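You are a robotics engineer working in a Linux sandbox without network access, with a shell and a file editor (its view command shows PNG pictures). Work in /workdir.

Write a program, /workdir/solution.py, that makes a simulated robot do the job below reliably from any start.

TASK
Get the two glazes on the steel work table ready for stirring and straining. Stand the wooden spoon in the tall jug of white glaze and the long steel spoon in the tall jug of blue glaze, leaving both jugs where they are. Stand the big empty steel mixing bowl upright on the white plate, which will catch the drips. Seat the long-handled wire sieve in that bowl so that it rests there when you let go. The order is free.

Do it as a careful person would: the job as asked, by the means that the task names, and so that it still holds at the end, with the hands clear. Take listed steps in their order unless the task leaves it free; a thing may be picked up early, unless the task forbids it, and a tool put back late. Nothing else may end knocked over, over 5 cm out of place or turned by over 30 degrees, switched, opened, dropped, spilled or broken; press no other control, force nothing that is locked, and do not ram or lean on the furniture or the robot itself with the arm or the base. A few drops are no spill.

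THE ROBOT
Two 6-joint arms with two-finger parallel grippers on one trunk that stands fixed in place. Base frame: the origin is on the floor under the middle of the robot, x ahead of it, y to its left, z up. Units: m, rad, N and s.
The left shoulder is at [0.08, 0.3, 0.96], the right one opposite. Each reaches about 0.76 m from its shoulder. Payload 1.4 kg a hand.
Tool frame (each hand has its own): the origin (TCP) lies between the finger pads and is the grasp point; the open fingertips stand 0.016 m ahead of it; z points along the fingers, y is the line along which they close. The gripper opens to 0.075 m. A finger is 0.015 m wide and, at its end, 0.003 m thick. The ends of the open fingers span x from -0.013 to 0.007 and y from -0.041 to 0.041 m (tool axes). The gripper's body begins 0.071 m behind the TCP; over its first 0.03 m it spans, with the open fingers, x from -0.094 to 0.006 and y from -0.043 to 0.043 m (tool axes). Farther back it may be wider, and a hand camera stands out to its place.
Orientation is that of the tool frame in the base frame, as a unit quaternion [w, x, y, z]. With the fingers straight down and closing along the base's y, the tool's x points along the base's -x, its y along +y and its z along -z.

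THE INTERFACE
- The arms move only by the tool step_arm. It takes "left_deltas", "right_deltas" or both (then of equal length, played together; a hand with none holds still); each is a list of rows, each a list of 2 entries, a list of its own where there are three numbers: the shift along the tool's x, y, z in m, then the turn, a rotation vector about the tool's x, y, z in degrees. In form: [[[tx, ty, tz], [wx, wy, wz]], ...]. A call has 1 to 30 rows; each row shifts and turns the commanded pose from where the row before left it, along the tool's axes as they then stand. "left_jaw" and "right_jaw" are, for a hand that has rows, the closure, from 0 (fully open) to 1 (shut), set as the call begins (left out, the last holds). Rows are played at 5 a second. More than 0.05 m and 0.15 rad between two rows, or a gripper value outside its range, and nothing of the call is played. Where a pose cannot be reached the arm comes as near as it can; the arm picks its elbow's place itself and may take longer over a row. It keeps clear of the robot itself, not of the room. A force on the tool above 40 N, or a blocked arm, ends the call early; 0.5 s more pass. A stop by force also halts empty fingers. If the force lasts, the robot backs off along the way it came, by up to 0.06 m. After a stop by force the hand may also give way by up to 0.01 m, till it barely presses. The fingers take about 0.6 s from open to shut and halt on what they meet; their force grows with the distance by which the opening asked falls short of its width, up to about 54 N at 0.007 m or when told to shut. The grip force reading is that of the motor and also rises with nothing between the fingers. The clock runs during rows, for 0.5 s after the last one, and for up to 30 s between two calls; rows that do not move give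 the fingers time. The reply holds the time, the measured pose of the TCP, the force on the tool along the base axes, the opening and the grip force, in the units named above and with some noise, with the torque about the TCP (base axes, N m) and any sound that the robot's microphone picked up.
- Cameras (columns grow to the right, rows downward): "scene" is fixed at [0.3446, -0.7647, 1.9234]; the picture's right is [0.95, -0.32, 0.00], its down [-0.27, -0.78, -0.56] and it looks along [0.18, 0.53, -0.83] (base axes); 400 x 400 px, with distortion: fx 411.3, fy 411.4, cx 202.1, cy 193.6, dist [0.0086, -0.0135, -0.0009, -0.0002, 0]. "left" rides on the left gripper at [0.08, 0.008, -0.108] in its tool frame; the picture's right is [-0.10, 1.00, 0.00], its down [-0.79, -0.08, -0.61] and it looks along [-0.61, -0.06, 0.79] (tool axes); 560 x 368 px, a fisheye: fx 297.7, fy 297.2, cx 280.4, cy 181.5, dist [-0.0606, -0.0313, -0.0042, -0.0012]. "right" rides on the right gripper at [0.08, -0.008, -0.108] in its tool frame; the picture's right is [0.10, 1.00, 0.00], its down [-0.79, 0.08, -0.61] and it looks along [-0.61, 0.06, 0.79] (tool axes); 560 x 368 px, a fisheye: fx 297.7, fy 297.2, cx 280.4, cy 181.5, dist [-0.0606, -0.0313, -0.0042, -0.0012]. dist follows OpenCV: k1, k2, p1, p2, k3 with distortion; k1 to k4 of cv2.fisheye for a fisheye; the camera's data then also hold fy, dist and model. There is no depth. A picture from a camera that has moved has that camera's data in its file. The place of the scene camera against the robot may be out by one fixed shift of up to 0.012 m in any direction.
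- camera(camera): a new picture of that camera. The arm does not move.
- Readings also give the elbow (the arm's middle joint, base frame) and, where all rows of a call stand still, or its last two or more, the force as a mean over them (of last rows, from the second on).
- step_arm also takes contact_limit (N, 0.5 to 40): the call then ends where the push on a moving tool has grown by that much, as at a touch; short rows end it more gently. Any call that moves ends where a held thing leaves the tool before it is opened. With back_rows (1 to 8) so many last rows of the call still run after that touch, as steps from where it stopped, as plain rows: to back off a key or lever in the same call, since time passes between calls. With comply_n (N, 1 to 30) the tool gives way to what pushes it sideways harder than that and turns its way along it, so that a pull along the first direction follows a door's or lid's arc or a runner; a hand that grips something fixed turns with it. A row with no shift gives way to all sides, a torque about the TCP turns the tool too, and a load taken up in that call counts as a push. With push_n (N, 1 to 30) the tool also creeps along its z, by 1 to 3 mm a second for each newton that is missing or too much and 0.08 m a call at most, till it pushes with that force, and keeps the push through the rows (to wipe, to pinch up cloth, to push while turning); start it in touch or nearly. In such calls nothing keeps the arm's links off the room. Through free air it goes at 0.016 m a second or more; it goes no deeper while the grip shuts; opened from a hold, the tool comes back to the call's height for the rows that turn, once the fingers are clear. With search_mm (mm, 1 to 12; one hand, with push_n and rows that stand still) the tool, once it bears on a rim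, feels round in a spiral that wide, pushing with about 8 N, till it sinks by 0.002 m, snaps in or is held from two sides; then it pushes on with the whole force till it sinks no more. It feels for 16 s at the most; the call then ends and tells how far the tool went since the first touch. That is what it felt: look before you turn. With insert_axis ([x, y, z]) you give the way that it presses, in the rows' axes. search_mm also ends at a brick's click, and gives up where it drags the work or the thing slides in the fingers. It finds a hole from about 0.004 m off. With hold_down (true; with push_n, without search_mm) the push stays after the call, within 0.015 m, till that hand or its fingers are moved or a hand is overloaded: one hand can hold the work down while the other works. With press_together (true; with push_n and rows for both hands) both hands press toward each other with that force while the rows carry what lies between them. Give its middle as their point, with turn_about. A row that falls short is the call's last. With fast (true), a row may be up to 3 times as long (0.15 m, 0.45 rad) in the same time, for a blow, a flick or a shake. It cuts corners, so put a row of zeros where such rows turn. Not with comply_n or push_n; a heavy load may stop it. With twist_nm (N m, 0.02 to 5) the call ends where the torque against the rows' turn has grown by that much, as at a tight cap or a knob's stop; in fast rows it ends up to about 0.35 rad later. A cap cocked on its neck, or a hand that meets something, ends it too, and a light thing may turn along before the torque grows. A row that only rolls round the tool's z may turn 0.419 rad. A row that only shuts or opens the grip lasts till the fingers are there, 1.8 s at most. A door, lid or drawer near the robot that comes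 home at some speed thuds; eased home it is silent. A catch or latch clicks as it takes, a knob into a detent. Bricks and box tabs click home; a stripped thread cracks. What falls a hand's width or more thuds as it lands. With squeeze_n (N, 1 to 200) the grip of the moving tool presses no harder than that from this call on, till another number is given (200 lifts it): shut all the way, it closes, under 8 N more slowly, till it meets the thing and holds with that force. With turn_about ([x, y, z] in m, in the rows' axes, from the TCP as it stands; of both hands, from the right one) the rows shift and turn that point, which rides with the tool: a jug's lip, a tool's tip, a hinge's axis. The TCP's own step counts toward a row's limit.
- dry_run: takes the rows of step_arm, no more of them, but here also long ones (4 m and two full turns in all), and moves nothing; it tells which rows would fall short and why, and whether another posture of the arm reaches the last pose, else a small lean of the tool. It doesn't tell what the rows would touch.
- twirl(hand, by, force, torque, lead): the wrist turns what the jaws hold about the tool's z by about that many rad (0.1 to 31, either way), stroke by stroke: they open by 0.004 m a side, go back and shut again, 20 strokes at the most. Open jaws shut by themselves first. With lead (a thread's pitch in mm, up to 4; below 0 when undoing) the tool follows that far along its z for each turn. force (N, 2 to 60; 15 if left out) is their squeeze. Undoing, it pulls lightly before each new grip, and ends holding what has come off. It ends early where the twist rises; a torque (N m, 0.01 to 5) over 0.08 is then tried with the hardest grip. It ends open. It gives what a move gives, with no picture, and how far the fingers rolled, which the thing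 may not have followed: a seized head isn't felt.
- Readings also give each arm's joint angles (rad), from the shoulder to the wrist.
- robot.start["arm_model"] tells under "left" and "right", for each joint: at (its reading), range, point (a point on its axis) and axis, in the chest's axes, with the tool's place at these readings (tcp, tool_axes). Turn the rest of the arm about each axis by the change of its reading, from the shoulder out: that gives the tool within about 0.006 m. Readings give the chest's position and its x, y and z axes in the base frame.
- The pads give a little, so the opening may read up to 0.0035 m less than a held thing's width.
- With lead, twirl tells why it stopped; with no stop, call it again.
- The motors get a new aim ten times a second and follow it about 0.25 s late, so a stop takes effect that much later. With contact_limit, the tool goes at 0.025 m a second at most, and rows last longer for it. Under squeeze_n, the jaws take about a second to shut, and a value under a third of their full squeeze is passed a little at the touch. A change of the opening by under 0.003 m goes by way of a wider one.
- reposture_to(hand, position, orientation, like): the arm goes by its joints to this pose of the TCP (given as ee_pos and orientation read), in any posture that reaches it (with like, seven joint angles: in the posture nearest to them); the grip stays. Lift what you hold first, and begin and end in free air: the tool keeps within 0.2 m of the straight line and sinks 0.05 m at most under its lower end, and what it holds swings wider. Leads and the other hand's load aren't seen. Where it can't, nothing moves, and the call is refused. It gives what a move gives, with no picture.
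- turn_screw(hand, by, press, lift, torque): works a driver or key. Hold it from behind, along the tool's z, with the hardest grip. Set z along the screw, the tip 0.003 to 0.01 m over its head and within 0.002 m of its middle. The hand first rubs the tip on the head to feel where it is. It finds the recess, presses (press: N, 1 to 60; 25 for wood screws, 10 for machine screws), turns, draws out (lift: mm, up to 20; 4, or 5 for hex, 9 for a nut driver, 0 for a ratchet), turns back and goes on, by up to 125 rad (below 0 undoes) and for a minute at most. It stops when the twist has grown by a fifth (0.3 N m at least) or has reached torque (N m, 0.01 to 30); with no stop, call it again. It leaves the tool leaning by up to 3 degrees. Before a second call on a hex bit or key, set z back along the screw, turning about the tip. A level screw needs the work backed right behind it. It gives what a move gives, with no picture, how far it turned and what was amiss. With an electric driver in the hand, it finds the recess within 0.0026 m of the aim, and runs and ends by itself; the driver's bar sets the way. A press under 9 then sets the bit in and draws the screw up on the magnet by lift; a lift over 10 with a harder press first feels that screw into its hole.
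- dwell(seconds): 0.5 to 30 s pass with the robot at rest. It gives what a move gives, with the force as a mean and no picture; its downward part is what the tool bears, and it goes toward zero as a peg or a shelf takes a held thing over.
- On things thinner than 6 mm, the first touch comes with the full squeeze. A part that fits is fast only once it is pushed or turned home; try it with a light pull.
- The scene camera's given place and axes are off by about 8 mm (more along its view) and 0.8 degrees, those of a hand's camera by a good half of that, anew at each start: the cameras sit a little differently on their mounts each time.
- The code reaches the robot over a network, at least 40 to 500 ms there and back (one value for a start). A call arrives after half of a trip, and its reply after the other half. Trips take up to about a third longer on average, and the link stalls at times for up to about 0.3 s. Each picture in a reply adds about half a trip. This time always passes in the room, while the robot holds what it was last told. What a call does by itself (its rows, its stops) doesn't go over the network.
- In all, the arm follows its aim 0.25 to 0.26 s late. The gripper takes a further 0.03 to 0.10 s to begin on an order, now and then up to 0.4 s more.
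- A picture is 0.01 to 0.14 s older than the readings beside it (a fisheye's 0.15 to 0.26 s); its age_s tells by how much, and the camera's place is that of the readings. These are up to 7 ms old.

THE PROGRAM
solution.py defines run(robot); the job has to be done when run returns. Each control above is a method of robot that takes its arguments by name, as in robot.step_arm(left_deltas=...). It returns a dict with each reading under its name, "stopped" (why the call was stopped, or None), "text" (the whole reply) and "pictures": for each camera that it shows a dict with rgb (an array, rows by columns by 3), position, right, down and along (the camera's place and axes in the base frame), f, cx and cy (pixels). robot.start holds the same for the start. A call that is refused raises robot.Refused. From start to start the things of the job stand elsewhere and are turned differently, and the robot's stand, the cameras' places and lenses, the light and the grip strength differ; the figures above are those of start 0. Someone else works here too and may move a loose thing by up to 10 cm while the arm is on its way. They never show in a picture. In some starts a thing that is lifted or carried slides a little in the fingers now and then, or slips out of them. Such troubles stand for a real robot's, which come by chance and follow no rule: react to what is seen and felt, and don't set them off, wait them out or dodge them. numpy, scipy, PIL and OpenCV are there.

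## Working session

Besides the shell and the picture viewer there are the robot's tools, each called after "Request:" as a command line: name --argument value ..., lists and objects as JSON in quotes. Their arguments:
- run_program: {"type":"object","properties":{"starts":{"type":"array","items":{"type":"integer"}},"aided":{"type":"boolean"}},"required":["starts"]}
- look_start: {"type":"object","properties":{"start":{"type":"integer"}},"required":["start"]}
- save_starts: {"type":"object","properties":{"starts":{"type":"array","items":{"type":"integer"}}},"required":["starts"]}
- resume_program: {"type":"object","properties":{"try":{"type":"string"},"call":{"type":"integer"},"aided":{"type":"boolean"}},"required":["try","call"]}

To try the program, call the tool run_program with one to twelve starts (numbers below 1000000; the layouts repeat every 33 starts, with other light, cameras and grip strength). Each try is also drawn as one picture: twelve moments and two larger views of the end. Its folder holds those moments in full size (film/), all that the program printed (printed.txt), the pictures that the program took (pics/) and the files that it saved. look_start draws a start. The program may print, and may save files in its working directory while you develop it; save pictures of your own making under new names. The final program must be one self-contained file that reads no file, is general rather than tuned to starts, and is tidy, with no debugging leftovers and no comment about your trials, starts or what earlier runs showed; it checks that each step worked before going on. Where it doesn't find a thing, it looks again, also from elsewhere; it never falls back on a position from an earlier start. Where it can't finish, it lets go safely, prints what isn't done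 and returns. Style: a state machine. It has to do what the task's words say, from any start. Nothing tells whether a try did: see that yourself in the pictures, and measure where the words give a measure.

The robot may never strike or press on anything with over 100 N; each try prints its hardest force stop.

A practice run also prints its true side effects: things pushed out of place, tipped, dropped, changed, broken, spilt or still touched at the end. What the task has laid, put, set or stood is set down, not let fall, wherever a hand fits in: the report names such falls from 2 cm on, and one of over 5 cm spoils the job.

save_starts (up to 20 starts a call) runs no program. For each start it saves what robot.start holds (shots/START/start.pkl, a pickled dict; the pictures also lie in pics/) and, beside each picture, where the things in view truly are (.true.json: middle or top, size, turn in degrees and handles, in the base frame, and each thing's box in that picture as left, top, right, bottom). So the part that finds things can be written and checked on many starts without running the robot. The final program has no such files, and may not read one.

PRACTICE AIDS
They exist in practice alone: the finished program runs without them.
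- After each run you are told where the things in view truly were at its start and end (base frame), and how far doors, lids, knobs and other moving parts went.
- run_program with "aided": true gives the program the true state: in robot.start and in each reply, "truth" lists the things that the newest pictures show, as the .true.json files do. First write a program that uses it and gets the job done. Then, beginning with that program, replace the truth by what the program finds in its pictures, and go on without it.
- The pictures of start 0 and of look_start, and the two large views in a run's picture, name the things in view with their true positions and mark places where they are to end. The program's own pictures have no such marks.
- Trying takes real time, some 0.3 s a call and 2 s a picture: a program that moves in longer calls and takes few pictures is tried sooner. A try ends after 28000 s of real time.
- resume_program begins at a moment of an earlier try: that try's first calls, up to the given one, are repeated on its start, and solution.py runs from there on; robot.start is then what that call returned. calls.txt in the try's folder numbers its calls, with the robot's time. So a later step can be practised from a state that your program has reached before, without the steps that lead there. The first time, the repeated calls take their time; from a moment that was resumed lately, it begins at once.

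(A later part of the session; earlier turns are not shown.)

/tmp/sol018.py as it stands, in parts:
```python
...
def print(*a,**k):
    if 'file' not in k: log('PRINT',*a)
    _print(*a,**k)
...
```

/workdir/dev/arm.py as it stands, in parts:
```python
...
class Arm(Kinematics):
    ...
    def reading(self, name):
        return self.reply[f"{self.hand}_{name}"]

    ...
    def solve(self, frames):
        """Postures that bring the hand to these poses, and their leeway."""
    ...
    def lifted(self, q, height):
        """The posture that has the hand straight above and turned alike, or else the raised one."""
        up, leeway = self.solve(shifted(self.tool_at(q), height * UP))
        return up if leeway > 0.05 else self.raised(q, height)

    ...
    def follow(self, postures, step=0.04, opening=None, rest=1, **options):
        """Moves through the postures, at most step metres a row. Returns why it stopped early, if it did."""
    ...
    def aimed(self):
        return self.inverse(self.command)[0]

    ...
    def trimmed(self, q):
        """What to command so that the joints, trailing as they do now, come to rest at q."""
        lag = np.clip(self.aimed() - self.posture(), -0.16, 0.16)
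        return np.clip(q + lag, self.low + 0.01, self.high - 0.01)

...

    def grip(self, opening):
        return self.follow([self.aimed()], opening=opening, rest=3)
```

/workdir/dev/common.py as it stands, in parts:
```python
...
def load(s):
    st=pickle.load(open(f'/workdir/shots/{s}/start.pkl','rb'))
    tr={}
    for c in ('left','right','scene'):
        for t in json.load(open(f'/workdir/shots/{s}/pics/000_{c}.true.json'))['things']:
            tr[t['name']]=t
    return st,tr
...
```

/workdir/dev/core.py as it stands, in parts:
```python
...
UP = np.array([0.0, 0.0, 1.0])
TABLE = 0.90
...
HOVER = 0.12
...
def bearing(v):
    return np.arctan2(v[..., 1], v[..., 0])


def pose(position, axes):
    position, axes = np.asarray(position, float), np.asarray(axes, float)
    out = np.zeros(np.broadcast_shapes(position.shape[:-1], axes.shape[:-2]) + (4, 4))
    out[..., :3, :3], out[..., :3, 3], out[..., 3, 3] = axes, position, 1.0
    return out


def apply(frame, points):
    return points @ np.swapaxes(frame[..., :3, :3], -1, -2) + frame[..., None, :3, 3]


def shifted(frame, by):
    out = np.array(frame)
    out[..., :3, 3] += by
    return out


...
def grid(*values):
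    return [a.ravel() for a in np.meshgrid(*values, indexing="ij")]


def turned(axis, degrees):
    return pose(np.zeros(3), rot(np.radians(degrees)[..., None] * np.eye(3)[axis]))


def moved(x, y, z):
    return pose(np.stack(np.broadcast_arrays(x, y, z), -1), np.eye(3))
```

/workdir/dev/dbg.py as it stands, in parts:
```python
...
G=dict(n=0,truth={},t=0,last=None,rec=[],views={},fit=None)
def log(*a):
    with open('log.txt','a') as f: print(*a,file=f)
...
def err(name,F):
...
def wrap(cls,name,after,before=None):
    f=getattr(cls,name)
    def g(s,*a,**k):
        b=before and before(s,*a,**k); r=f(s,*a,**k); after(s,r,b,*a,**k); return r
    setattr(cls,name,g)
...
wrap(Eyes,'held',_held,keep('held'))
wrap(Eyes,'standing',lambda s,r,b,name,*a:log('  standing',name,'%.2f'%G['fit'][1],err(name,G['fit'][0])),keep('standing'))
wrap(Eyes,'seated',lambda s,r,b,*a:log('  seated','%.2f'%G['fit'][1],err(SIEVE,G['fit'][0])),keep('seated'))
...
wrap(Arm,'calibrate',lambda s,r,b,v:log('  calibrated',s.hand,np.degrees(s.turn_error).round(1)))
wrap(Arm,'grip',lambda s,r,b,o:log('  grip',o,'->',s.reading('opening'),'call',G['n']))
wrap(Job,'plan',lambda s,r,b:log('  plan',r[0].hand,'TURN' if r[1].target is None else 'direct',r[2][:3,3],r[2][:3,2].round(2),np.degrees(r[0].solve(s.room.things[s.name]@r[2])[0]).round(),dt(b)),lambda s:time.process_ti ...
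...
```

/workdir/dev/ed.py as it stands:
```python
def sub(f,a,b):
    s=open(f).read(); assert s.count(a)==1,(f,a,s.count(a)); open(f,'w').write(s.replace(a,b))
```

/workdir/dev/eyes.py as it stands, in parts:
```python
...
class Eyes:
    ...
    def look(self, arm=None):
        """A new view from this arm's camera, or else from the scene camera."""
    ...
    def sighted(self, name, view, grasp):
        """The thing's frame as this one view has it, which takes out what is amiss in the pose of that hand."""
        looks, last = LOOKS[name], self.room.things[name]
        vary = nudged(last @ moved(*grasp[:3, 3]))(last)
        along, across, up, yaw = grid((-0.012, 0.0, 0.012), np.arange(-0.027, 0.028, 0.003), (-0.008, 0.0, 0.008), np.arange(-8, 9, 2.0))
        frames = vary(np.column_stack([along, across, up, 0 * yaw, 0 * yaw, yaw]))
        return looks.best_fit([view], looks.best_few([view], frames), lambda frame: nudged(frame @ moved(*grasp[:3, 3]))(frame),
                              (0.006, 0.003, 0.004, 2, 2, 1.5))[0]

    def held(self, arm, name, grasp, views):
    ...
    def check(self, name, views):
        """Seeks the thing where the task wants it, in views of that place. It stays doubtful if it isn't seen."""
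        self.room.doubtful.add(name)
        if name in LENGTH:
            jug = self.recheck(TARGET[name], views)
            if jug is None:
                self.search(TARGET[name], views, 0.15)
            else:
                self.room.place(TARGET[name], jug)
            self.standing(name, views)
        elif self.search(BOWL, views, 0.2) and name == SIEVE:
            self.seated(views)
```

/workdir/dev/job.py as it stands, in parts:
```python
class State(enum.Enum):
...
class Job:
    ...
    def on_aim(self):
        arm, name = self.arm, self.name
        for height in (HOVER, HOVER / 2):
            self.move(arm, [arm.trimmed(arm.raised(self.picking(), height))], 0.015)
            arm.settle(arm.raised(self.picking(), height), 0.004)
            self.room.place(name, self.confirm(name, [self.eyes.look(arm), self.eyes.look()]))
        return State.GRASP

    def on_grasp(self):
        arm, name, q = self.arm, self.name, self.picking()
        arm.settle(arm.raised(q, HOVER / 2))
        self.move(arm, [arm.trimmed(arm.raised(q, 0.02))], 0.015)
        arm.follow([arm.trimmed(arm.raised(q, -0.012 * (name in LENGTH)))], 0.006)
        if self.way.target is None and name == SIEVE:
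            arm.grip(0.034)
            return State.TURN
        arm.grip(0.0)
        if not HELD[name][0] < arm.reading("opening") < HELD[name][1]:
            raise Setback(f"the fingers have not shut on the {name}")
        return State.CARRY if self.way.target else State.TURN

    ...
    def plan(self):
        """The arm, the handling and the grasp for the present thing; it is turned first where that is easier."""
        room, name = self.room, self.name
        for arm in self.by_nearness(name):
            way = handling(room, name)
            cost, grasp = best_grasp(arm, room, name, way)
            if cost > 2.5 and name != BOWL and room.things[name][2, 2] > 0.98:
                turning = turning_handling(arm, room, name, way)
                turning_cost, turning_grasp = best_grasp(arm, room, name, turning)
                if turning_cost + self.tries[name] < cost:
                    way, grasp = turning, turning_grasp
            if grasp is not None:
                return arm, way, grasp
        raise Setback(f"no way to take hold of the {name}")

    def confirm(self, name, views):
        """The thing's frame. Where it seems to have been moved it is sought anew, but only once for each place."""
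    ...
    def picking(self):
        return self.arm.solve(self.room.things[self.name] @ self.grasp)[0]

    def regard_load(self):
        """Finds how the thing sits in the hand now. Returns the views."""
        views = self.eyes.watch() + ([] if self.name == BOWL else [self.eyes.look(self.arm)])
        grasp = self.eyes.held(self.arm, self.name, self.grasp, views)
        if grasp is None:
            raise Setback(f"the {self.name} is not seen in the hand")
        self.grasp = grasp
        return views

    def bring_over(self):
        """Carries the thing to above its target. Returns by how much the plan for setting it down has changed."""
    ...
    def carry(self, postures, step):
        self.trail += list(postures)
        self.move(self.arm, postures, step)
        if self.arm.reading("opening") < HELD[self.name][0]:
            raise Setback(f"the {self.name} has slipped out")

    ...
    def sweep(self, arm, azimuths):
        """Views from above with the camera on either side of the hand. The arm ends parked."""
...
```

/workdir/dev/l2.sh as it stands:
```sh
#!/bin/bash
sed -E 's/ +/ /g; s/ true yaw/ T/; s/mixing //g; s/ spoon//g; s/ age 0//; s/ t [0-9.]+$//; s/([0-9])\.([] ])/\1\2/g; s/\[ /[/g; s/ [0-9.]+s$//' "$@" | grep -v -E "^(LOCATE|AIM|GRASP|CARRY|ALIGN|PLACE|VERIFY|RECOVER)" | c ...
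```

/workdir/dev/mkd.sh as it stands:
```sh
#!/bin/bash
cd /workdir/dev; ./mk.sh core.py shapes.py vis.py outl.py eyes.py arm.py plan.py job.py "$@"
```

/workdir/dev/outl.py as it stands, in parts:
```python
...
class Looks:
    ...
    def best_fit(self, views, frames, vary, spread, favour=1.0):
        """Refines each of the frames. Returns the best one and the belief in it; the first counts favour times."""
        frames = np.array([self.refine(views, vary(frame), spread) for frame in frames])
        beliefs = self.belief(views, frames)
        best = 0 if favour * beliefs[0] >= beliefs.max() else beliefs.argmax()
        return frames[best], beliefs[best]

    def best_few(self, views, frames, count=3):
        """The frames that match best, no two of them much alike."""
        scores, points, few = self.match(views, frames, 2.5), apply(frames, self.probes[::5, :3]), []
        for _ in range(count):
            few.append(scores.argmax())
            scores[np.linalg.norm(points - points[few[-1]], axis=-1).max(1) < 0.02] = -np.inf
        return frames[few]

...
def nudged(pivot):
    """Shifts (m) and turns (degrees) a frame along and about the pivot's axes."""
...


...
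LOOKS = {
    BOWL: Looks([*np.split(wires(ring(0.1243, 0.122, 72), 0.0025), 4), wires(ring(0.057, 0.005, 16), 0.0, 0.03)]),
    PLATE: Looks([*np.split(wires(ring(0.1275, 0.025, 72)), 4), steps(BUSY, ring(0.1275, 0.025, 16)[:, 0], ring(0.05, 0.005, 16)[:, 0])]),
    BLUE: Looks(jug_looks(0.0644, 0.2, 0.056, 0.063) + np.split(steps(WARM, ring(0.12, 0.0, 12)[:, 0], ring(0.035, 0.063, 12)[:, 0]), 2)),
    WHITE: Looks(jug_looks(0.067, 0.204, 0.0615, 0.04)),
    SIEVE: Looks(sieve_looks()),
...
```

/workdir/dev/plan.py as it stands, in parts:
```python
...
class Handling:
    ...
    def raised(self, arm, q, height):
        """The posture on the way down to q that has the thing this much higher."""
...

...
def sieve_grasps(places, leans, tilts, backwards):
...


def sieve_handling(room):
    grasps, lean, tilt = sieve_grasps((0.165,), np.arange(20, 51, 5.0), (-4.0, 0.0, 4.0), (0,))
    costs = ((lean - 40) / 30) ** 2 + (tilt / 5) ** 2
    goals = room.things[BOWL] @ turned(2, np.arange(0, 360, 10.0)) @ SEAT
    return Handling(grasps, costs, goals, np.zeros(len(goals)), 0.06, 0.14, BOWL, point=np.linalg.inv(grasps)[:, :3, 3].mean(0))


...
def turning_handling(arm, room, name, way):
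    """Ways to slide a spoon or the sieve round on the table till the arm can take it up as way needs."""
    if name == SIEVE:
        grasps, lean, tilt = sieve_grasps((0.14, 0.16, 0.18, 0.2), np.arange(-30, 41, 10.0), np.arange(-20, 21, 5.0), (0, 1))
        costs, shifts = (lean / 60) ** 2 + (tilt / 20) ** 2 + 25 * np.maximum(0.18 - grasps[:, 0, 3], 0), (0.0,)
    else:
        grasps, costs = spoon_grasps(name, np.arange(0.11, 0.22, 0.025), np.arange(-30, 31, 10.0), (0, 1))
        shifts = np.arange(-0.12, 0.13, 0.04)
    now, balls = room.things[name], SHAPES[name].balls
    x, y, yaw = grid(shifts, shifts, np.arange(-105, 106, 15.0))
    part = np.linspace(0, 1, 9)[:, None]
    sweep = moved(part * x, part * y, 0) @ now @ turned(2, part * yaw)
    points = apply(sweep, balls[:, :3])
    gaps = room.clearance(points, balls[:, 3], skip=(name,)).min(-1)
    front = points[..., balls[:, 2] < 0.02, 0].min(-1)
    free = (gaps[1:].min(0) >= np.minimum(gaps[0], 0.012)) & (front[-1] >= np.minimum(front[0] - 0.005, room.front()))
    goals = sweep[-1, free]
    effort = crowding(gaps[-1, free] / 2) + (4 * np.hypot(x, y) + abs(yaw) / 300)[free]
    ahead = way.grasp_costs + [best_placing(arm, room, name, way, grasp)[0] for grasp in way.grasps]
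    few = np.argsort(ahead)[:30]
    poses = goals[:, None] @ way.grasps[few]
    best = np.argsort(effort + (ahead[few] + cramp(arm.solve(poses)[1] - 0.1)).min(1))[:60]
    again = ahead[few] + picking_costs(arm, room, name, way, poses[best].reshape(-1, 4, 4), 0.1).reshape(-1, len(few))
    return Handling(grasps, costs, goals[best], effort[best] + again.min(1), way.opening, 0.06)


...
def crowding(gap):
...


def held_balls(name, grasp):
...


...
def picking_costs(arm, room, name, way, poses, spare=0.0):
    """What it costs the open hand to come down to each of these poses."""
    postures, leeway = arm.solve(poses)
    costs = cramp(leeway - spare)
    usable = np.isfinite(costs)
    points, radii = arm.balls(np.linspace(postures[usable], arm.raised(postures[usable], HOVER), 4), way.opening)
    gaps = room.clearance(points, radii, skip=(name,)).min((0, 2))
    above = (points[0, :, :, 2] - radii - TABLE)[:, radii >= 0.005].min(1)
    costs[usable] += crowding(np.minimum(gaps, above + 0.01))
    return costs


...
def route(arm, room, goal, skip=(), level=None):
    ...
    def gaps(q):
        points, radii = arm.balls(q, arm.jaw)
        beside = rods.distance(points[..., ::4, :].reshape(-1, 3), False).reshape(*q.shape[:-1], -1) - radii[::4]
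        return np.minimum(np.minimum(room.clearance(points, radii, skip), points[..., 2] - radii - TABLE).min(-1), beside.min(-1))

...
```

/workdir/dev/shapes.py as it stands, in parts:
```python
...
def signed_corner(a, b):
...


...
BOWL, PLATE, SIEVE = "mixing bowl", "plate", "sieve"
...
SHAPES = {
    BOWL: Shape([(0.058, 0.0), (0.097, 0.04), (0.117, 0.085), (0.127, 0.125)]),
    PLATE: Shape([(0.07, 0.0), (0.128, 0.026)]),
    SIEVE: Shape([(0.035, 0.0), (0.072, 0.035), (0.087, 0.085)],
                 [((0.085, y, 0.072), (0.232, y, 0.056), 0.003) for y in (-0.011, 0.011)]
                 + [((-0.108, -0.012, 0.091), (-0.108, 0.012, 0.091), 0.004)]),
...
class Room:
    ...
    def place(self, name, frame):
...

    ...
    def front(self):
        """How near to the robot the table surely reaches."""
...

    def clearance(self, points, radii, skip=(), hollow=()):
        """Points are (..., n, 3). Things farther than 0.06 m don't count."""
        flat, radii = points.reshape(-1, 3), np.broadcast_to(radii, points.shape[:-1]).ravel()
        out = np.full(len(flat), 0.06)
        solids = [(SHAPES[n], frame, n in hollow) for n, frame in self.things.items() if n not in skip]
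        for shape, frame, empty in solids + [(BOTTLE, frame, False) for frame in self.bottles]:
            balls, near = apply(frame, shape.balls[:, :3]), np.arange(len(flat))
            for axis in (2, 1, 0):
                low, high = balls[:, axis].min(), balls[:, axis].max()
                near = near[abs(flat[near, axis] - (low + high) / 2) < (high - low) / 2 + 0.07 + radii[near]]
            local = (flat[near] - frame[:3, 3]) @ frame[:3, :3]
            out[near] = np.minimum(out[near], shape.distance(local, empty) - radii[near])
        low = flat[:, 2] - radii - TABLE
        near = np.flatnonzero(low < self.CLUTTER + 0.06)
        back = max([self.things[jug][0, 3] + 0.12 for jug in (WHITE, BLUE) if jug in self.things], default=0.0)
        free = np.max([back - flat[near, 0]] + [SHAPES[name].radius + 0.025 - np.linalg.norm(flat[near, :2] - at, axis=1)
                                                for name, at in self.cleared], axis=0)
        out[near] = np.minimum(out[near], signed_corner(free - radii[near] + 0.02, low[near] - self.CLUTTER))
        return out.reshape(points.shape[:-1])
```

```bash
cd /workdir/dev; cat outl.py; cat l3.sh; cat t7.py; cat t6.py
```

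```text
def wires(segments, radius=0.0, gap=0.012):
    """Probes (end, end, radius, cue) for edges along these segments, or on both sides of a wire of this radius."""
    pieces = np.vstack([chain(np.linspace(a, b, int(np.linalg.norm(b - a) / gap) + 2)) for a, b in segments])
    return np.column_stack([pieces.reshape(-1, 6), np.tile([radius, EDGE], (len(pieces), 1))])


def steps(cue, more, less):
    """Probes for pairs of points, of which the first shows more of the cue."""
    return np.column_stack([more, less, np.tile([0.0, cue], (len(more), 1))])


def oval(centre, length, width, height):
    return ring(1.0, 0.0, 20)[[*range(9), *range(11, 20)]] * [length, width, 0] + [centre, 0, height]


def mirrored(points):
    return np.vstack([chain(points), chain(points) * [1, -1, 1]])


def spoon_looks(cue, edges, end, centre, length, width):
    axis = np.linspace((end + 0.006, 0, 0.005), (centre - length - 0.02, 0, 0.012), 14)
    head = oval(centre, 0.62 * length, 0.62 * width, 0.012)[:, 0]
    round_head = oval(centre, length + 0.018, width + 0.018, 0.005)[:, 0]
    return [edges, wires(oval(centre, length, width, 0.012), 0.0, 0.02), steps(cue, head, round_head),
            steps(cue, axis, axis + [0, 0.025, 0]), steps(cue, axis, axis - [0, 0.025, 0]),
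            steps(cue, axis[[0, 0, 1, 1]], axis[[0, 1, 0, 1]] - [0.035, 0, 0])]


def sieve_looks():
    handle = mirrored([(0.085, 0.019, 0), (0.116, 0.0095, 0), (0.221, 0.012, 0), (0.229, 0.0085, 0), (0.232, 0, 0)])
    ear = mirrored([(-0.086, 0.014, 0), (-0.103, 0.012, 0), (-0.11, 0, 0)])
    parts = [*np.split(wires(ring(0.085, 0.0), 0.002), 2), np.vstack([wires(handle, 0.0018), wires(ear, 0.0015, 0.02)])]
    for part in parts:
        part[:, [2, 5]] = 0.079 - 0.1 * part[:, [0, 3]]
    return parts


def jug_looks(radius, height, surface, level):
    return [*np.split(wires(ring(radius, height), 0.001), 2), *np.split(wires(ring(surface, level, 32), 0.0, 0.02), 2)]


class Looks:
    """Parts, each made of probes, by which a thing is known in pictures."""

    def __init__(self, parts):
        self.probes = np.vstack(parts)
        self.parts = np.repeat(np.eye(len(parts)), [len(part) for part in parts], 0)

    def evidence(self, views, frames, blur):
        """For each frame and part: how much speaks for it, and how much of it is in view."""
        points = apply(frames[::len(frames) // 8 + 1], self.probes[::3, :3])
        return sum((np.array(view.support(self.probes, frames, blur)) @ self.parts for view in views if view.shows(points)),
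                   np.zeros((2, len(frames), self.parts.shape[1])))

    def match(self, views, frames, blur):
        agree, seen = self.evidence(views, frames, blur).sum(-1)
        return agree / (seen + 0.3 * len(self.probes))

    def belief(self, views, frames):
        """High only where all the parts show: about 0.5 and more for the thing itself."""
        agree, seen = self.evidence(views, frames, 1.5)
        return np.exp(np.log(np.maximum(agree / (seen + 0.6 * self.parts.sum(0)), 0) + 0.03).mean(-1))

    def plausibility(self, views, frame):
        """Like the belief, but parts that are out of view don't count against the frame."""
        agree, seen = self.evidence(views, frame[None], 1.5)[:, 0]
        weight = seen / (seen + 0.3 * self.parts.sum(0))
        return np.exp(weight @ np.log(np.maximum(agree / (seen + 1e-3), 0) + 0.03) / max(weight.sum(), 2.0))

    def refine(self, views, place, spread, blurs=(4.0, 1.5, 1.5)):
        """The best of the frames place(row), for rows of about this spread round zero."""
        row, spread = np.zeros(len(spread)), np.array(spread, float)
        views = [view for view in views if view.shows(apply(place(row[None]), self.probes[:, :3])) > 0.05]
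        for step, blur in enumerate(blurs if views else ()):
            row = maximise(lambda rows: self.match(views, place(rows), blur) - 0.01 * ((rows / spread) ** 2).sum(1),
                           row, spread / 2.5 ** step, 3, 12 * len(spread) + 18)
        return place(row[None])[0]

    def best_fit(self, views, frames, vary, spread, favour=1.0):
        """Refines each of the frames. Returns the best one and the belief in it; the first counts favour times."""
        frames = np.array([self.refine(views, vary(frame), spread) for frame in frames])
        beliefs = self.belief(views, frames)
        best = 0 if favour * beliefs[0] >= beliefs.max() else beliefs.argmax()
        return frames[best], beliefs[best]

    def best_few(self, views, frames, count=3):
        """The frames that match best, no two of them much alike."""
        scores, points, few = self.match(views, frames, 2.5), apply(frames, self.probes[::5, :3]), []
        for _ in range(count):
            few.append(scores.argmax())
            scores[np.linalg.norm(points - points[few[-1]], axis=-1).max(1) < 0.02] = -np.inf
        return frames[few]

    def likely_places(self, views, yaws, count, allowed):
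        """Frames on the table where the upper probes agree best with the views."""
        top = self.probes[self.probes[:, 2] > self.probes[:, 2].max() - 0.04]
        field = np.sum([view.from_above(round(top[:, 2].mean(), 2)) for view in views], 0)
        seen = field[..., 4:]
        field = np.dstack([field[..., :2] / np.sqrt(2 * seen + 2), field[..., 2:4] / (seen + 1e-3)])
        cells, cue, scores = CELLS[::2, ::2], np.int32(top[:, 7]), []
        for yaw in yaws:
            a, b = (apply(turned(2, yaw), ends) / 0.004 + 60 for ends in (top[:, :3], top[:, 3:6]))
            across = 2 * bearing(b - a)
            side = np.cross(unit(b - a), UP) * top[:, 6:7] / 0.004
            kernel = np.zeros((121, 121, 4), np.float32)
            for place, channel, weight in [((a + b) / 2 + sign * side, channel, 0.5 * (cue == EDGE) * wave(across))
                                           for sign in (1, -1) for channel, wave in enumerate((np.cos, np.sin))] + [
                                               (a, cue, 1.0 * (cue != EDGE)), (b, cue, -1.0 * (cue != EDGE))]:
                np.add.at(kernel, (np.int32(place[:, 1] + 0.5), np.int32(place[:, 0] + 0.5), channel), weight)
            scores.append(sum(cv2.filter2D(field[..., i], -1, kernel[..., i]) for i in {0, 1, *cue}))
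        scores, places = np.where(allowed(cells) & (seen[..., 0] > 0.5), scores, -np.inf), []
        for _ in range(count):
            turn, row, column = np.unravel_index(scores.argmax(), scores.shape)
            places.append(pose(cells[row, column], np.eye(3)) @ turned(2, yaws[turn]))
            alike = np.cos(np.radians(np.subtract(yaws, yaws[turn]))) > 0.9
            scores[alike, max(row - 10, 0):row + 11, max(column - 10, 0):column + 11] = -np.inf
        return places


def on_table(frame):
    return lambda rows: moved(rows[:, 0], rows[:, 1], 0) @ frame @ turned(2, rows[:, 2])


def nudged(pivot):
    """Shifts (m) and turns (degrees) a frame along and about the pivot's axes."""
    return lambda frame: lambda rows: pivot @ pose(rows[:, :3], rot(np.radians(rows[:, 3:]))) @ np.linalg.inv(pivot) @ frame


STEEL_HANDLE = [(-0.133, 0.002, 0.002), (-0.127, 0.008, 0.002), (-0.08, 0.008, 0.008), (0.05, 0.004, 0.018)]
LOOKS = {
    BOWL: Looks([*np.split(wires(ring(0.1243, 0.122, 72), 0.0025), 4), wires(ring(0.057, 0.005, 16), 0.0, 0.03)]),
    PLATE: Looks([*np.split(wires(ring(0.1275, 0.025, 72)), 4), steps(BUSY, ring(0.1275, 0.025, 16)[:, 0], ring(0.05, 0.005, 16)[:, 0])]),
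    BLUE: Looks(jug_looks(0.0644, 0.2, 0.056, 0.063) + np.split(steps(WARM, ring(0.12, 0.0, 12)[:, 0], ring(0.035, 0.063, 12)[:, 0]), 2)),
    WHITE: Looks(jug_looks(0.067, 0.204, 0.0615, 0.04)),
    SIEVE: Looks(sieve_looks()),
    WOODEN: Looks(spoon_looks(WARM, wires(chain([(-0.148, 0, 0.006), (0.064, 0, 0.008)]), 0.0055, 0.008), -0.149, 0.107, 0.044, 0.024)),
    STEEL: Looks(spoon_looks(BUSY, wires(mirrored(STEEL_HANDLE)), -0.134, 0.094, 0.04, 0.028)),
}
JUG_HANDLE = Looks([wires(chain([(-0.095, 0, 0.06), (-0.095, 0, 0.165)]), 0.006),
                    wires(chain([(-0.07, 0, 0.187), (-0.093, 0, 0.187)]), 0.002, 0.005),
                    wires(mirrored([(0.08, 0, 0.201), (0.056, 0.034, 0.201)]), 0.001, 0.005)])
BOTTLE_LOOKS = Looks([*np.split(wires(ring(0.014, 0.116, 16)), 2), wires(chain([(0, 0, 0.01), (0, 0, 0.08)]), 0.021),
                      wires(chain([(0, 0, 0.1), (0, 0, 0.116)]), 0.014, 0.005)])


def handle_parts(name, count):
    """The edges of a spoon's handle in so many lengths, from its end."""
    probes = LOOKS[name].probes[LOOKS[name].parts[:, 0] > 0]
    return np.array_split(probes[np.argsort(probes[:, 0])], count)


HELD_LOOKS = {**LOOKS, STEEL: Looks([*handle_parts(STEEL, 2), wires(oval(0.094, 0.04, 0.028, 0.012))])}
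NECK = np.array([(0.068, -0.008, 0.008), (0.068, 0.008, 0.008), (0.062, 0, 0.01), (0.072, 0, 0.006)] * 2)
STANDING_LOOKS = {
    WOODEN: Looks(handle_parts(WOODEN, 4)[:3]),
    STEEL: Looks([*handle_parts(STEEL, 4)[:3], steps(BUSY, NECK, NECK + np.repeat([0.03 * UP, -0.03 * UP], 4, 0))]),
}
#!/bin/bash
# log excerpt: run from-pattern count
./l2.sh ../runs/$1/log.txt | sed -E 's/ at \[[^]]*\] yaw [-0-9]+//; s/stopped in row ([0-9]+) \((right|left) hand\): the held thing left.*/row \1 LEFT TOOL/; s/ h \[[^]]*\]//; s/ seen [0-9]+//; s/ tilt 0//g' | grep -v "^PRINT.*LEFT TOOL" | awk -v p="$2" -v n="$3" '$0~p&&!s{s=1} s&&c<n{print;c++}'
from dv import *
import sys
ims=[];lab=[]
for run in sys.argv[1:]:
    recs=records(run)
    R=[(k,r) for k,r in enumerate(recs) if r['kind']=='recheck' and r['args'][0]==SIEVE]
    for k,r in R[1::2]:
        e=eyes_for(r); vs=r['load'](); F0=e.recheck(SIEVE,vs,True)
        if F0 is None: continue
        e.room.things[SIEVE]=F0; g=moved(0.165,0,0.062); t0=time.time(); F=e.sighted(SIEVE,vs[0],g)
        d=np.linalg.inv(F0@g)@F@g
        print(run,r['n'],(d[:3,3]*1000).round(),np.degrees(rotvec(d[:3,:3])).round(1),LOOKS[SIEVE].belief([vs[0]],np.array([F0,F])),'%.1f'%(time.time()-t0),flush=True)
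        im=vs[0].rgb.copy(); draw(im,vs[0],edges(SIEVE),F0,(255,0,0)); draw(im,vs[0],edges(SIEVE),F,(0,255,0)); ims.append(im[:260,120:440]); lab.append(run[9:])
montage(ims[:15],5,'/tmp/m.png',lab)
from dv import *
import sys
bf=Looks.best_fit; last={}
def spy(s,*a,**k): last['r']=bf(s,*a,**k); return last['r']
Looks.best_fit=spy
for run in sys.argv[2:]:
  name={'b':BOWL,'s':SIEVE}[sys.argv[1]]; k=0
  for r in records(run,'search'):
    t=r['truth'].get(name)
    if r['args'][0]!=name or t['tilt']<5 or k>3: continue
    k+=1; e=eyes_for(r); vs=r['load'](); t0=time.time(); ok=e.search(name,vs,*r['args'][1:]); F,b=last['r']
    print(run,r['n'],len(vs),ok,'%.2f'%b,F[:3,3],F[:3,2],np.degrees(np.arccos(F[2,2])).round(),t['centre'],t['tilt'],'%.0fs'%(time.time()-t0))
```

```bash
cd /workdir/dev; cat dv.py | head -60; cat p4.py; cat p9.py; ls ../shots | head -50; ./l3.sh 018_start141 'APPROACH sieve' 30
```

```text
from common import *
import time
for f in ('core','shapes','vis','outl','eyes','arm','plan','job','aid'): exec(compile(open(f'/workdir/dev/{f}.py').read(),f+'.py','exec'))
np.set_printoptions(precision=2,suppress=True,linewidth=200)
class Fake:
    def __init__(s,st): s.start=st
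def pics(run,cam):
    d=glob.glob(f'/workdir/runs/{run}')[0]; out=[]
    for f in sorted(glob.glob(d+f'/pics/*_{cam}.png')):
        p=json.load(open(f[:-4]+'.json')); p['rgb']=np.ascontiguousarray(rd(f)); p['file']=f; out.append(p)
    return out
def draw(im,view,w,F,col,sc=1):
    a,b=(view.project(apply(F,w[:,k:k+3])) for k in (0,3))
    for p,q in zip((a+.5)*sc-.5,(b+.5)*sc-.5):
        if max(abs(p).max(),abs(q).max())<3000: cv2.line(im,tuple(np.int32(p*16)),tuple(np.int32(q*16)),col,1,cv2.LINE_AA,4)
SURV=(0,1,7,11,27,32,3,5,13,14,19,22,29,36)
def survey(s):
    st,tr=load(s); A={h:Arm(Fake(st),h) for h in ('right','left')}; V={}
    cf=f'/tmp/cal{s}.pkl'; C=pickle.load(open(cf,'rb')) if os.path.exists(cf) else {}
    run=[r for r in (f'008_start{s}',f'012_start{s}') if os.path.exists('/workdir/runs/'+r)][0]
    for h,a in A.items():
        a.reply={h+'_opening':0.004}
        if h in C: a.turn_error,a.mount=C[h]
        V[h]=[a.view(p) for p in pics(run,h)[1:]]
        if h not in C: a.calibrate(V[h]); C[h]=(a.turn_error,a.mount)
    pickle.dump(C,open(cf,'wb')); V['scene']=View(pics(run,'scene')[-1])
    return st,tr,A,V
def records(run,kind=None):
    d=f'/workdir/runs/{run}'; out=[]
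    for r in pickle.load(open(d+'/rec.pkl','rb')):
        if kind and r['kind']!=kind: continue
        r['run']=run; r['load']=lambda r=r:[mkview(d,v) for v in r['views']]; out.append(r)
    return out
def mkview(d,v):
    w=View.__new__(View); w.__dict__.update(v); w.free=cv2.imdecode(v['free'],0); w.fields={}
    cams=[int(l.split()[0]) for l in open(d+'/calls.txt') if l.split()[-1]=='camera']
    files=[f for f in sorted(glob.glob(d+'/pics/*.png'),key=lambda f:int(os.path.basename(f).split('_')[0])) if not os.path.basename(f).startswith('000')]
    w.file=files[cams.index(v['index'])]; assert v['camera'] in w.file
    w.rgb=np.ascontiguousarray(rd(w.file)); return w
def shown(v,sc=1):
    im=v.rgb.copy(); im[v.free==0]=(im[v.free==0]*0.6+[0,0,90]).astype(np.uint8); return cv2.resize(im,None,fx=sc,fy=sc,interpolation=cv2.INTER_CUBIC)
class Hand:
    def __init__(s,a): s.hand,s.T,s.o=a
    def tool(s): return s.T
    def reading(s,k): return s.o
def eyes_for(r):
    e=Eyes.__new__(Eyes); e.room=Room(); e.room.things=dict(r['things']); e.room.doubtful=set(r['doubtful']); st,_=load(0); e.arms=[Arm(Fake(st),h) for h in('right','left')]; return e
def edges(name): return LOOKS[name].probes[LOOKS[name].probes[:,7]==0]
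OFF={v[0]:v[1] for v in NAMES.values()}
HND={WOODEN:(-0.059,0,0.006),STEEL:(-0.037,0,0.010),SIEVE:(0.169,0,0.061)}
def perr(name,F,t):
    """error (mm) of centre and, for handled things, of the far end"""
    c=apply(F,np.array([[-OFF[name],0,t['size'][2]/2]]))[0]-t['centre']
    if name not in HND: return c*1000,c*1000
    h=apply(F,np.array([HND[name]]))[0]-t['handles'][0]
    k=(LENGTH[name]/2/-HND[name][0]) if name in LENGTH else 0.061/0.108
    return c*1000,(c+(c-h)*k)*1000
def corr_of(run):
    out={}
    for l in open(f'/workdir/runs/{run}/log.txt'):
from dv import *
import sys
for s in map(int,sys.argv[1:]) if sys.argv[1:] else range(33):
    st,tr=load(s); room=truth_room(tr); R=Arm(Fake(st),'right'); L=Arm(Fake(st),'left'); o=f'{s:2d}'
    if PLATE not in room.things: room.place(PLATE,moved(.465,.11,.9))
    for name in TARGET:
      if name not in room.things: o+=' | ?'; continue
      arm=L if name==SIEVE else R; o+=' | '+name[:3]
      for k in range(3):
        way=handling(room,name); c,g=best_grasp(arm,room,name,way); tag=''
        if c>2.5 and name!=BOWL:
            t=turning_handling(arm,room,name,way); c2,g2=best_grasp(arm,room,name,t)
            if c2+k+1<c: way,c,g,tag=t,c2,g2,'T'
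        if g is None: o+=' NONE'; break
        c2,q,goal=best_placing(arm,room,name,way,g); o+=' %s%.1f'%(tag,c)
        if not tag: 
            if name in LENGTH: o+=' y%.0f sw%.0f'%(np.degrees(bearing(goal[:3,0])),np.degrees(q[4]))
            break
        room.place(name,goal)
      if g is None: continue
      if name==BOWL: room.place(BOWL,room.things[PLATE]@moved(0,0,.005))
      elif name in LENGTH: room.place(name,room.things[TARGET[name]]@turned(2,np.degrees(bearing(goal[:3,2])-bearing(room.things[TARGET[name]][:3,0])))@moved(-0.0,0,0.009)@turned(1,108.0)@moved(-LENGTH[name]/2,0,-0.008))
    print(o,flush=True)
exec(open('p5.py').read().split("for h,arm in A.items():")[0])
arm=A['left']; way=handling(room,name); t=turning_handling(arm,room,name,way)
print(np.degrees(bearing(t.goals[:,:3,0])).round(),t.goal_costs)
pc=picking_costs(arm,room,name,t,room.things[name]@t.grasps)
own=SHAPES[name].distance(apply(t.grasps,HAND_BODY[:,:3]).reshape(-1,3),True)
oc=crowding((own.reshape(-1,len(HAND_BODY))-HAND_BODY[:,3]).min(1)+0.005)
for i in np.flatnonzero(np.isfinite(pc)):
    q,l=arm.solve(room.things[name]@t.grasps[i]); q2,l2=arm.solve(t.goals@t.grasps[i])
    print(t.grasps[i][0,3],np.degrees(q).round(),'%.1f %.1f'%(pc[i],oc[i]),l2[:4],np.degrees(q2[0]).round())
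0
1
10
11
12
13
14
15
16
17
18
19
2
20
21
22
23
24
25
26
27
28
29
3
30
31
32
33
34
35
36
37
38
39
4
5
6
7
8
88
9
APPROACH sieve call 197
 plan left direct [0.165 0 0.062] [-0.72 -0 -0.69] [34 -24 123 37 -15 16]
 recheck sieve 0.49 ERR [-5 -1 1] T -167
 recheck sieve 0.51 ERR [-5 -4 1] T -167
 grip 0.0 -> 0.0256 call 211
 STOP 212 row 11 LEFT TOOL
 !!MOVED sieve [0.454, 0.513, 0.182] 37.0 103 -> [0.295, 0.593, 0.039] 152.0 17 calls 212 213
 grip 0.06 -> 0.0601 call 213
 !!MOVED sieve [0.295, 0.593, 0.039] 152.0 17 -> [0.292, 0.587, 0.039] 149.0 15 calls 213 214
 search sieve False 0.22 ERR [247 -258 908] T 149 tilt 15 age 1
 search sieve False 0.28 ERR [464 -204 908] T 149 tilt 15 age 1
 search sieve False 0.23 ERR [393 29 908] T 149 tilt 15 age 1
 search bowl True 0.77 ERR [-4 -1 1] T 142
 seated 0.15 tilt 24 ERR [312 -468 970] T 149 tilt 15 age 1
PRINT LOCATE: the sieve is nowhere to be seen
 grip 0.06 -> 0.0601 call 300
 search sieve False 0.24 ERR [468 -208 908] T 149 tilt 15 age 1
 search bowl True 0.78 ERR [-4 -1 1] T 142
 seated 0.16 tilt 23 ERR [312 -470 968] T 149 tilt 15 age 1
PRINT LOCATE: the sieve is nowhere to be seen
 grip 0.06 -> 0.0596 call 347
 search sieve False 0.25 ERR [470 -210 908] T 149 tilt 15 age 1
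 search bowl True 0.77 ERR [-4 -1 1] T 142
 seated 0.16 tilt 24 ERR [313 -467 970] T 149 tilt 15 age 1
PRINT LOCATE: the sieve is nowhere to be seen
 grip 0.06 -> 0.0599 call 394
REVIEW sieve call 395
 search bowl True 0.74 ERR [-5 -1 1] T 142
 recheck white jug 0.41 ERR [-7 -2 -0] T -75
 standing wooden 0.49 tilt 107 ERR [-4 -3 -5] T -8 tilt 105
```

```bash
cd /workdir/dev; python3 - <<'E'
import json,glob,os
for s in range(33):
    fs=glob.glob(f'../shots/{s}/pics/*.true.json')
    T={}
    for f in fs:
        d=json.load(open(f)); d=d.get('things',d) if isinstance(d,dict) else d
        for a in d: T[a['name']]=a
    a=T.get('sieve'); w=T.get('white glaze jug'); p=T.get('white plate')
    import math
    if a:
        y=math.radians(a['yaw']); c=a['centre']
        print(s,'basket %.3f %.3f'%(c[0]-0.061*math.cos(y),c[1]-0.061*math.sin(y)),'yaw',a['yaw'],'handle',a['handles'][0],'white x',w and w['centre'][0],'plate',p and p['centre'][:2])
    if s==0: print({k:(v['centre'],v['size']) for k,v in T.items()})
E
```

```text
0 basket 0.484 0.420 yaw 95.0 handle [0.469, 0.589, 0.961] white x 0.482 plate [0.515, 0.16]Traceback (most recent call last):
  File "<stdin>", line 13, in <module>
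KeyError: 'centre'
```

```bash
cd /workdir/dev; python3 - <<'E'
import json,glob,os,math
for s in range(33):
    fs=glob.glob(f'../shots/{s}/pics/*.true.json')
    T={}
    for f in fs:
        d=json.load(open(f)); d=d.get('things',d) if isinstance(d,dict) else d
        for a in d: T[a['name']]=a
    a=T.get('sieve'); w=T.get('white glaze jug'); p=T.get('white plate')
    if a:
        y=math.radians(a['yaw']); c=a['centre']
        print(s,'basket %.3f %.3f'%(c[0]-0.061*math.cos(y),c[1]-0.061*math.sin(y)),'yaw',a['yaw'],'white x',w and w['centre'][0],'plate',p and p['centre'][:2])
    if s==0: print({k:(v.get('centre',v.get('top')),v.get('size')) for k,v in T.items()})
E
ls ../runs/018_start141 ../runs/018_start141/film; sed -n 200,216p ../runs/018_start141/calls.txt | cut -c1-200
```

```text
0 basket 0.484 0.420 yaw 95.0 white x 0.482 plate [0.515, 0.16]
{'wooden spoon': ([0.46, -0.43, 0.908], [0.299, 0.048, 0.016]), 'white glaze jug': ([0.482, -0.201, 1.002], [0.172, 0.135, 0.203]), 'serving spoon': ([0.52, -0.45, 0.911], [0.268, 0.057, 0.021]), 'blue glaze jug': ([0.492, -0.068, 1.0], [0.164, 0.127, 0.2]), 'steel mixing bowl': ([0.65, -0.45, 0.962], [0.26, 0.256, 0.125]), 'plate': ([0.515, 0.16, 0.905], [0.129, 0.129]), 'sieve': ([0.479, 0.481, 0.946], [0.347, 0.17, 0.093]), 'white plate': ([0.515, 0.16, 0.913], [0.256, 0.256, 0.026]), 'teal gel colour': ([0.478, -0.647, 0.956], [0.042, 0.042, 0.113]), 'large sponge crumb': ([0.492, 0.012, 0.904], [0.011, 0.01, 0.007]), 'lid': ([0.49, -0.699, 1.008], [0.028, 0.028, 0.016]), 'egg yellow gel colour': ([0.49, -0.699, 0.956], [0.042, 0.042, 0.113]), 'white gel colour': ([0.478, -0.751, 0.956], [0.042, 0.042, 0.113])}
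1 basket 0.535 0.514 yaw 147.0 white x 0.532 plate [0.565, 0.21]
2 basket 0.479 0.564 yaw -172.0 white x 0.482 plate [0.515, 0.21]
3 basket 0.481 0.473 yaw 160.0 white x 0.482 plate [0.515, 0.16]
4 basket 0.509 0.433 yaw 85.0 white x 0.482 plate [0.515, 0.16]
5 basket 0.633 0.504 yaw 178.0 white x 0.532 plate [0.565, 0.16]
6 basket 0.589 0.461 yaw 178.0 white x 0.482 plate [0.515, 0.16]
7 basket 0.472 0.504 yaw 175.0 white x 0.482 plate [0.515, 0.16]
8 basket 0.518 0.422 yaw 89.0 white x 0.482 plate [0.515, 0.16]
9 basket 0.482 0.480 yaw -167.0 white x 0.482 plate [0.515, 0.16]
10 basket 0.583 0.414 yaw -177.0 white x 0.482 plate [0.515, 0.16]
11 basket 0.524 0.550 yaw -93.0 white x 0.482 plate [0.515, 0.16]
12 basket 0.486 0.484 yaw -177.0 white x 0.482 plate [0.515, 0.16]
13 basket 0.484 0.588 yaw -91.0 white x 0.482 plate [0.515, 0.21]
14 basket 0.639 0.472 yaw -176.0 white x 0.532 plate [0.565, 0.21]
15 basket 0.585 0.498 yaw -178.0 white x 0.482 plate [0.515, 0.16]
16 basket 0.518 0.559 yaw -91.0 white x 0.482 plate [0.515, 0.16]
17 basket 0.491 0.478 yaw -170.0 white x 0.482 plate [0.515, 0.16]
18 basket 0.486 0.483 yaw 168.0 white x 0.482 plate [0.515, 0.16]
19 basket 0.474 0.540 yaw -93.0 white x 0.482 plate [0.515, 0.16]
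20 basket 0.486 0.500 yaw -160.0 white x 0.482 plate [0.515, 0.16]
21 basket 0.536 0.541 yaw -89.0 white x 0.482 plate [0.515, 0.16]
22 basket 0.473 0.461 yaw 86.0 white x 0.482 plate [0.515, 0.21]
23 basket 0.526 0.434 yaw 89.0 white x 0.482 plate [0.515, 0.16]
24 basket 0.638 0.467 yaw 179.0 white x 0.532 plate [0.565, 0.21]
25 basket 0.587 0.531 yaw 176.0 white x 0.482 plate [0.515, 0.21]
26 basket 0.500 0.423 yaw 95.0 white x 0.482 plate [0.515, 0.16]
27 basket 0.541 0.440 yaw -180.0 white x 0.432 plate [0.465, 0.11]
28 basket 0.480 0.488 yaw -168.0 white x 0.482 plate [0.515, 0.16]
29 basket 0.461 0.373 yaw 90.0 white x 0.432 plate None
30 basket 0.466 0.529 yaw -155.0 white x 0.482 plate [0.515, 0.16]
31 basket 0.481 0.428 yaw 94.0 white x 0.482 plate [0.515, 0.16]
32 basket 0.541 0.640 yaw -180.0 white x 0.432 plate [0.465, 0.31]
../runs/018_start141:
calls.txt
film
film.png
log.txt
pics
printed.txt
rec.pkl
solution.py

../runs/018_start141/film:
00_0s.png
01_42s.png
02_123s.png
03_156s.png
04_211s.png
05_270s.png
06_347s.png
07_436s.png
08_527s.png
09_610s.png
10_718s.png
11_773s.png
200 394.4 s camera
201 394.5 s camera
202 397.0 s step_arm
203 398.2 s step_arm
204 398.3 s camera
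205 398.5 s camera
206 400.1 s step_arm
207 401.3 s step_arm
208 402.5 s step_arm
209 404.2 s step_arm
210 406.2 s step_arm
211 408.0 s step_arm
212 410.7 s step_arm
213 412.7 s step_arm
214 414.6 s step_arm
215 419.0 s step_arm
216 419.1 s camera
```

```bash
cd /workdir/dev; mkdir -p bak18; cp core.py shapes.py vis.py outl.py eyes.py arm.py plan.py job.py dbg.py bak18/; python3 - <<'E'
from ed import sub
# 1 sighted
sub('eyes.py','''        """The thing's frame as this one view has it, which takes out what is amiss in the pose of that hand."""
        looks, last = LOOKS[name], self.room.things[name]
        vary = nudged(last @ moved(*grasp[:3, 3]))(last)
        along, across, up, yaw = grid((-0.012, 0.0, 0.012), np.arange(-0.027, 0.028, 0.003), (-0.008, 0.0, 0.008), np.arange(-8, 9, 2.0))
        frames = vary(np.column_stack([along, across, up, 0 * yaw, 0 * yaw, yaw]))
        return looks.best_fit([view], looks.best_few([view], frames), lambda frame: nudged(frame @ moved(*grasp[:3, 3]))(frame),
                              (0.006, 0.003, 0.004, 2, 2, 1.5))[0]
''','''        """The thing's frame, set sideways to where this hand's view has it. That takes out what is amiss in the hand's pose."""
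        looks, last, pinch = LOOKS[name], self.room.things[name], moved(*grasp[:3, 3])
        vary = nudged(last @ pinch)(last)
        along, across, up, yaw = grid((-0.012, 0.0, 0.012), np.arange(-0.027, 0.028, 0.003), (-0.008, 0.0, 0.008), np.arange(-8, 9, 2.0))
        frames = looks.best_few([view], vary(np.column_stack([along, across, up, 0 * yaw, 0 * yaw, yaw])))
        frame, belief = looks.best_fit([view], frames, lambda frame: nudged(frame @ pinch)(frame), (0.006, 0.003, 0.004, 2, 2, 1.5))
        off = np.linalg.inv(last @ pinch) @ frame @ pinch
        return vary(np.array([[0, off[1, 3], 0, 0, 0, np.degrees(bearing(off[:3, 0]))]]))[0] if belief > 0.2 else last
''')
sub('job.py','''            self.room.place(name, self.confirm(name, [self.eyes.look(arm), self.eyes.look()]))
        return State.GRASP''','''            view = self.eyes.look(arm)
            self.room.place(name, self.confirm(name, [view, self.eyes.look()]))
        if name == SIEVE:
            self.room.place(name, self.eyes.sighted(name, view, self.grasp))
        return State.GRASP''')
# 2 gentle closing
sub('arm.py','''    def grip(self, opening):
        return self.follow([self.aimed()], opening=opening, rest=3)''','''    def grip(self, opening, squeeze=200):
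        return self.follow([self.aimed()], opening=opening, rest=3, squeeze_n=squeeze)''')
sub('job.py','''            arm.grip(0.034)
            return State.TURN
        arm.grip(0.0)
''','''            arm.grip(0.034, 20)
            return State.TURN
        for squeeze in (20, 45) if name == SIEVE else (200,):
            arm.grip(0.0, squeeze)
''')
# 3 turning
sub('plan.py','''    sweep = moved(part * x, part * y, 0) @ now @ turned(2, part * yaw)
''','''    sweep = moved(part * x, part * y, 0) @ moved(*now[:3, 3]) @ turned(2, part * yaw) @ moved(*-now[:3, 3]) @ now
''')
sub('plan.py','''    free = (gaps[1:].min(0) >= np.minimum(gaps[0], 0.012)) & (front[-1] >= np.minimum(front[0] - 0.005, room.front()))
    goals = sweep[-1, free]
    effort = crowding(gaps[-1, free] / 2) + (4 * np.hypot(x, y) + abs(yaw) / 300)[free]
''','''    squeeze = np.maximum(np.minimum(gaps[0], 0.012) - gaps[1:].min(0), 0)
    free = (squeeze < 0.012) & (front[-1] >= np.minimum(front[0] - 0.005, room.front()))
    goals = sweep[-1, free]
    effort = crowding(gaps[-1, free] / 2) + (4 * np.hypot(x, y) + abs(yaw) / 300 + 400 * squeeze)[free]
''')
sub('job.py','room.things[name][2, 2] > 0.98:','room.things[name][2, 2] > 0.9:')
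# 4 draw in
sub('job.py','''        self.room.doubtful.add(name)
        self.carry([(arm.lifted if name == SIEVE else arm.raised)(arm.aimed(), HOVER)], 0.012)
        if name == SIEVE:
            self.regard_load()
        self.bring_over()
''','''        self.room.doubtful.add(name)
        if name == SIEVE:
            self.draw_in()
            self.carry([arm.lifted(arm.aimed(), HOVER - 0.02)], 0.012)
            self.regard_load()
        else:
            self.carry([arm.raised(arm.aimed(), HOVER)], 0.012)
        self.bring_over()
''')
sub('job.py','''    def regard_load(self):''','''    def draw_in(self):
        """Lifts the sieve a little and takes it away from the table's edge before it goes any higher."""
        arm, room = self.arm, self.room
        now = room.things[SIEVE]
        x, y, _ = apply(now, 0.08 * UP[None])[0]
        frames = moved(np.arange(x, max(room.front() + 0.13, x + 0.001), 0.01), y, TABLE) @ turned(2, np.degrees(bearing(now[:3, 0])))
        postures, leeway = arm.solve(shifted(frames, 0.02 * UP) @ self.grasp)
        gaps = room.clearance(*arm.balls(postures, 0.025, held_balls(SIEVE, self.grasp)), skip=(SIEVE,)).min(1)
        count = np.argmin([*(leeway > 0.05) & (gaps > min(gaps[0] - 0.002, 0.025)), False])
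        self.carry(arm.trimmed(postures[:count]) if count else [arm.lifted(arm.aimed(), 0.02)], 0.012)
        if count:
            room.things[SIEVE] = frames[count - 1]
            self.trail = [self.picking(), arm.aimed()]

    def regard_load(self):''')
# 5 tipped sieve
sub('plan.py','''    grasps, lean, tilt = sieve_grasps((0.165,), np.arange(20, 51, 5.0), (-4.0, 0.0, 4.0), (0,))
    costs = ((lean - 40) / 30) ** 2 + (tilt / 5) ** 2
''','''    grasps, lean, tilt = sieve_grasps((0.165, 0.185, 0.205), np.arange(5, 51, 5.0), (-4.0, 0.0, 4.0), (0,))
    costs = ((lean - 40) / 30) ** 2 + (tilt / 5) ** 2 + 100 * (grasps[:, 0, 3] - 0.165)
''')
sub('plan.py','''0.06, 0.14, BOWL, point=np.linalg.inv(grasps)[:, :3, 3].mean(0))''','''OPEN, 0.14, BOWL, point=np.linalg.inv(grasps[costs.argmin()])[:3, 3])''')
sub('shapes.py','''    def clearance(self, points''','''    def headroom(self, points, radii):
        """How far points keep clear of the table. Its edge is known only where something hangs down over it."""
        balls = np.vstack([np.zeros((0, 3))] + [apply(frame, SHAPES[name].balls[:, :3]) for name, frame in self.things.items() if name == SIEVE])
        edge = balls[balls[:, 2] < TABLE - 0.008, 0].max(initial=-np.inf)
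        return signed_corner(points[..., 2] - TABLE, min(edge, self.front() - 0.03) - points[..., 0]) - radii

    def clearance(self, points''')
sub('plan.py','''    above = (points[0, :, :, 2] - radii - TABLE)[:, radii >= 0.005].min(1)''','''    above = room.headroom(points[0], radii)[:, radii >= 0.005].min(1)''')
sub('plan.py','''points[..., 2] - radii - TABLE).min(-1), beside''','''room.headroom(points, radii)).min(-1), beside''')
sub('dbg.py',"wrap(Arm,'grip',lambda s,r,b,o:log('  grip',o,'->'","wrap(Arm,'grip',lambda s,r,b,o,*a:log('  grip',o,*a,'->'")
sub('dbg.py',"wrap(Eyes,'standing',","""def _sg(s,r,b,name,view,grasp):
    d=np.linalg.inv(s.room.things[name]@moved(*grasp[:3,3]))@r@moved(*grasp[:3,3]); log('  sighted %.2f side %.0f yaw %.1f'%(G['fit'][1],d[1,3]*1000,np.degrees(bearing(d[:3,0]))),err(name,r))
wrap(Eyes,'sighted',_sg)
wrap(Job,'draw_in',lambda s,r,b:log('  drawn in',err(SIEVE,s.room.things[SIEVE]),'open',s.arm.reading('opening')))
wrap(Eyes,'standing',""")
E
grep -n "def front" -A4 shapes.py; cat aid.py | head -40
```

```text
125:    def front(self):
126-        """How near to the robot the table surely reaches."""
127-        return min(self.things[jug][0, 3] for jug in (WHITE, BLUE)) - 0.04
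128-
129-    def headroom(self, points, radii):
NAMES={'steel mixing bowl':(BOWL,0),'white plate':(PLATE,0),'sieve':(SIEVE,-0.061),'wooden spoon':(WOODEN,0),'serving spoon':(STEEL,0),'white glaze jug':(WHITE,0.0185),'blue glaze jug':(BLUE,0.0185)}
def truth_frame(t):
    n,off=NAMES[t['name']]
    z=t['foot_top_z'][0] if n==BOWL and t['tilt']<10 else TABLE
    return pose([*t['centre'][:2],z],rot([0,0,np.radians(t['yaw'])]))@moved(off,0,0)
def truth_room(tr,room=None):
    room=room or Room()
    for k,t in tr.items():
        if k in NAMES: room.place(NAMES[k][0],truth_frame(t))
    if not room.bottles and 'teal gel colour' in tr:
        c=np.array(tr['teal gel colour']['centre'])
        room.bottles=[moved(c[0]+dx,c[1]+dy,TABLE) for dx,dy in ((0,0),(.012,-.052),(0,-.104))]
    return room
```

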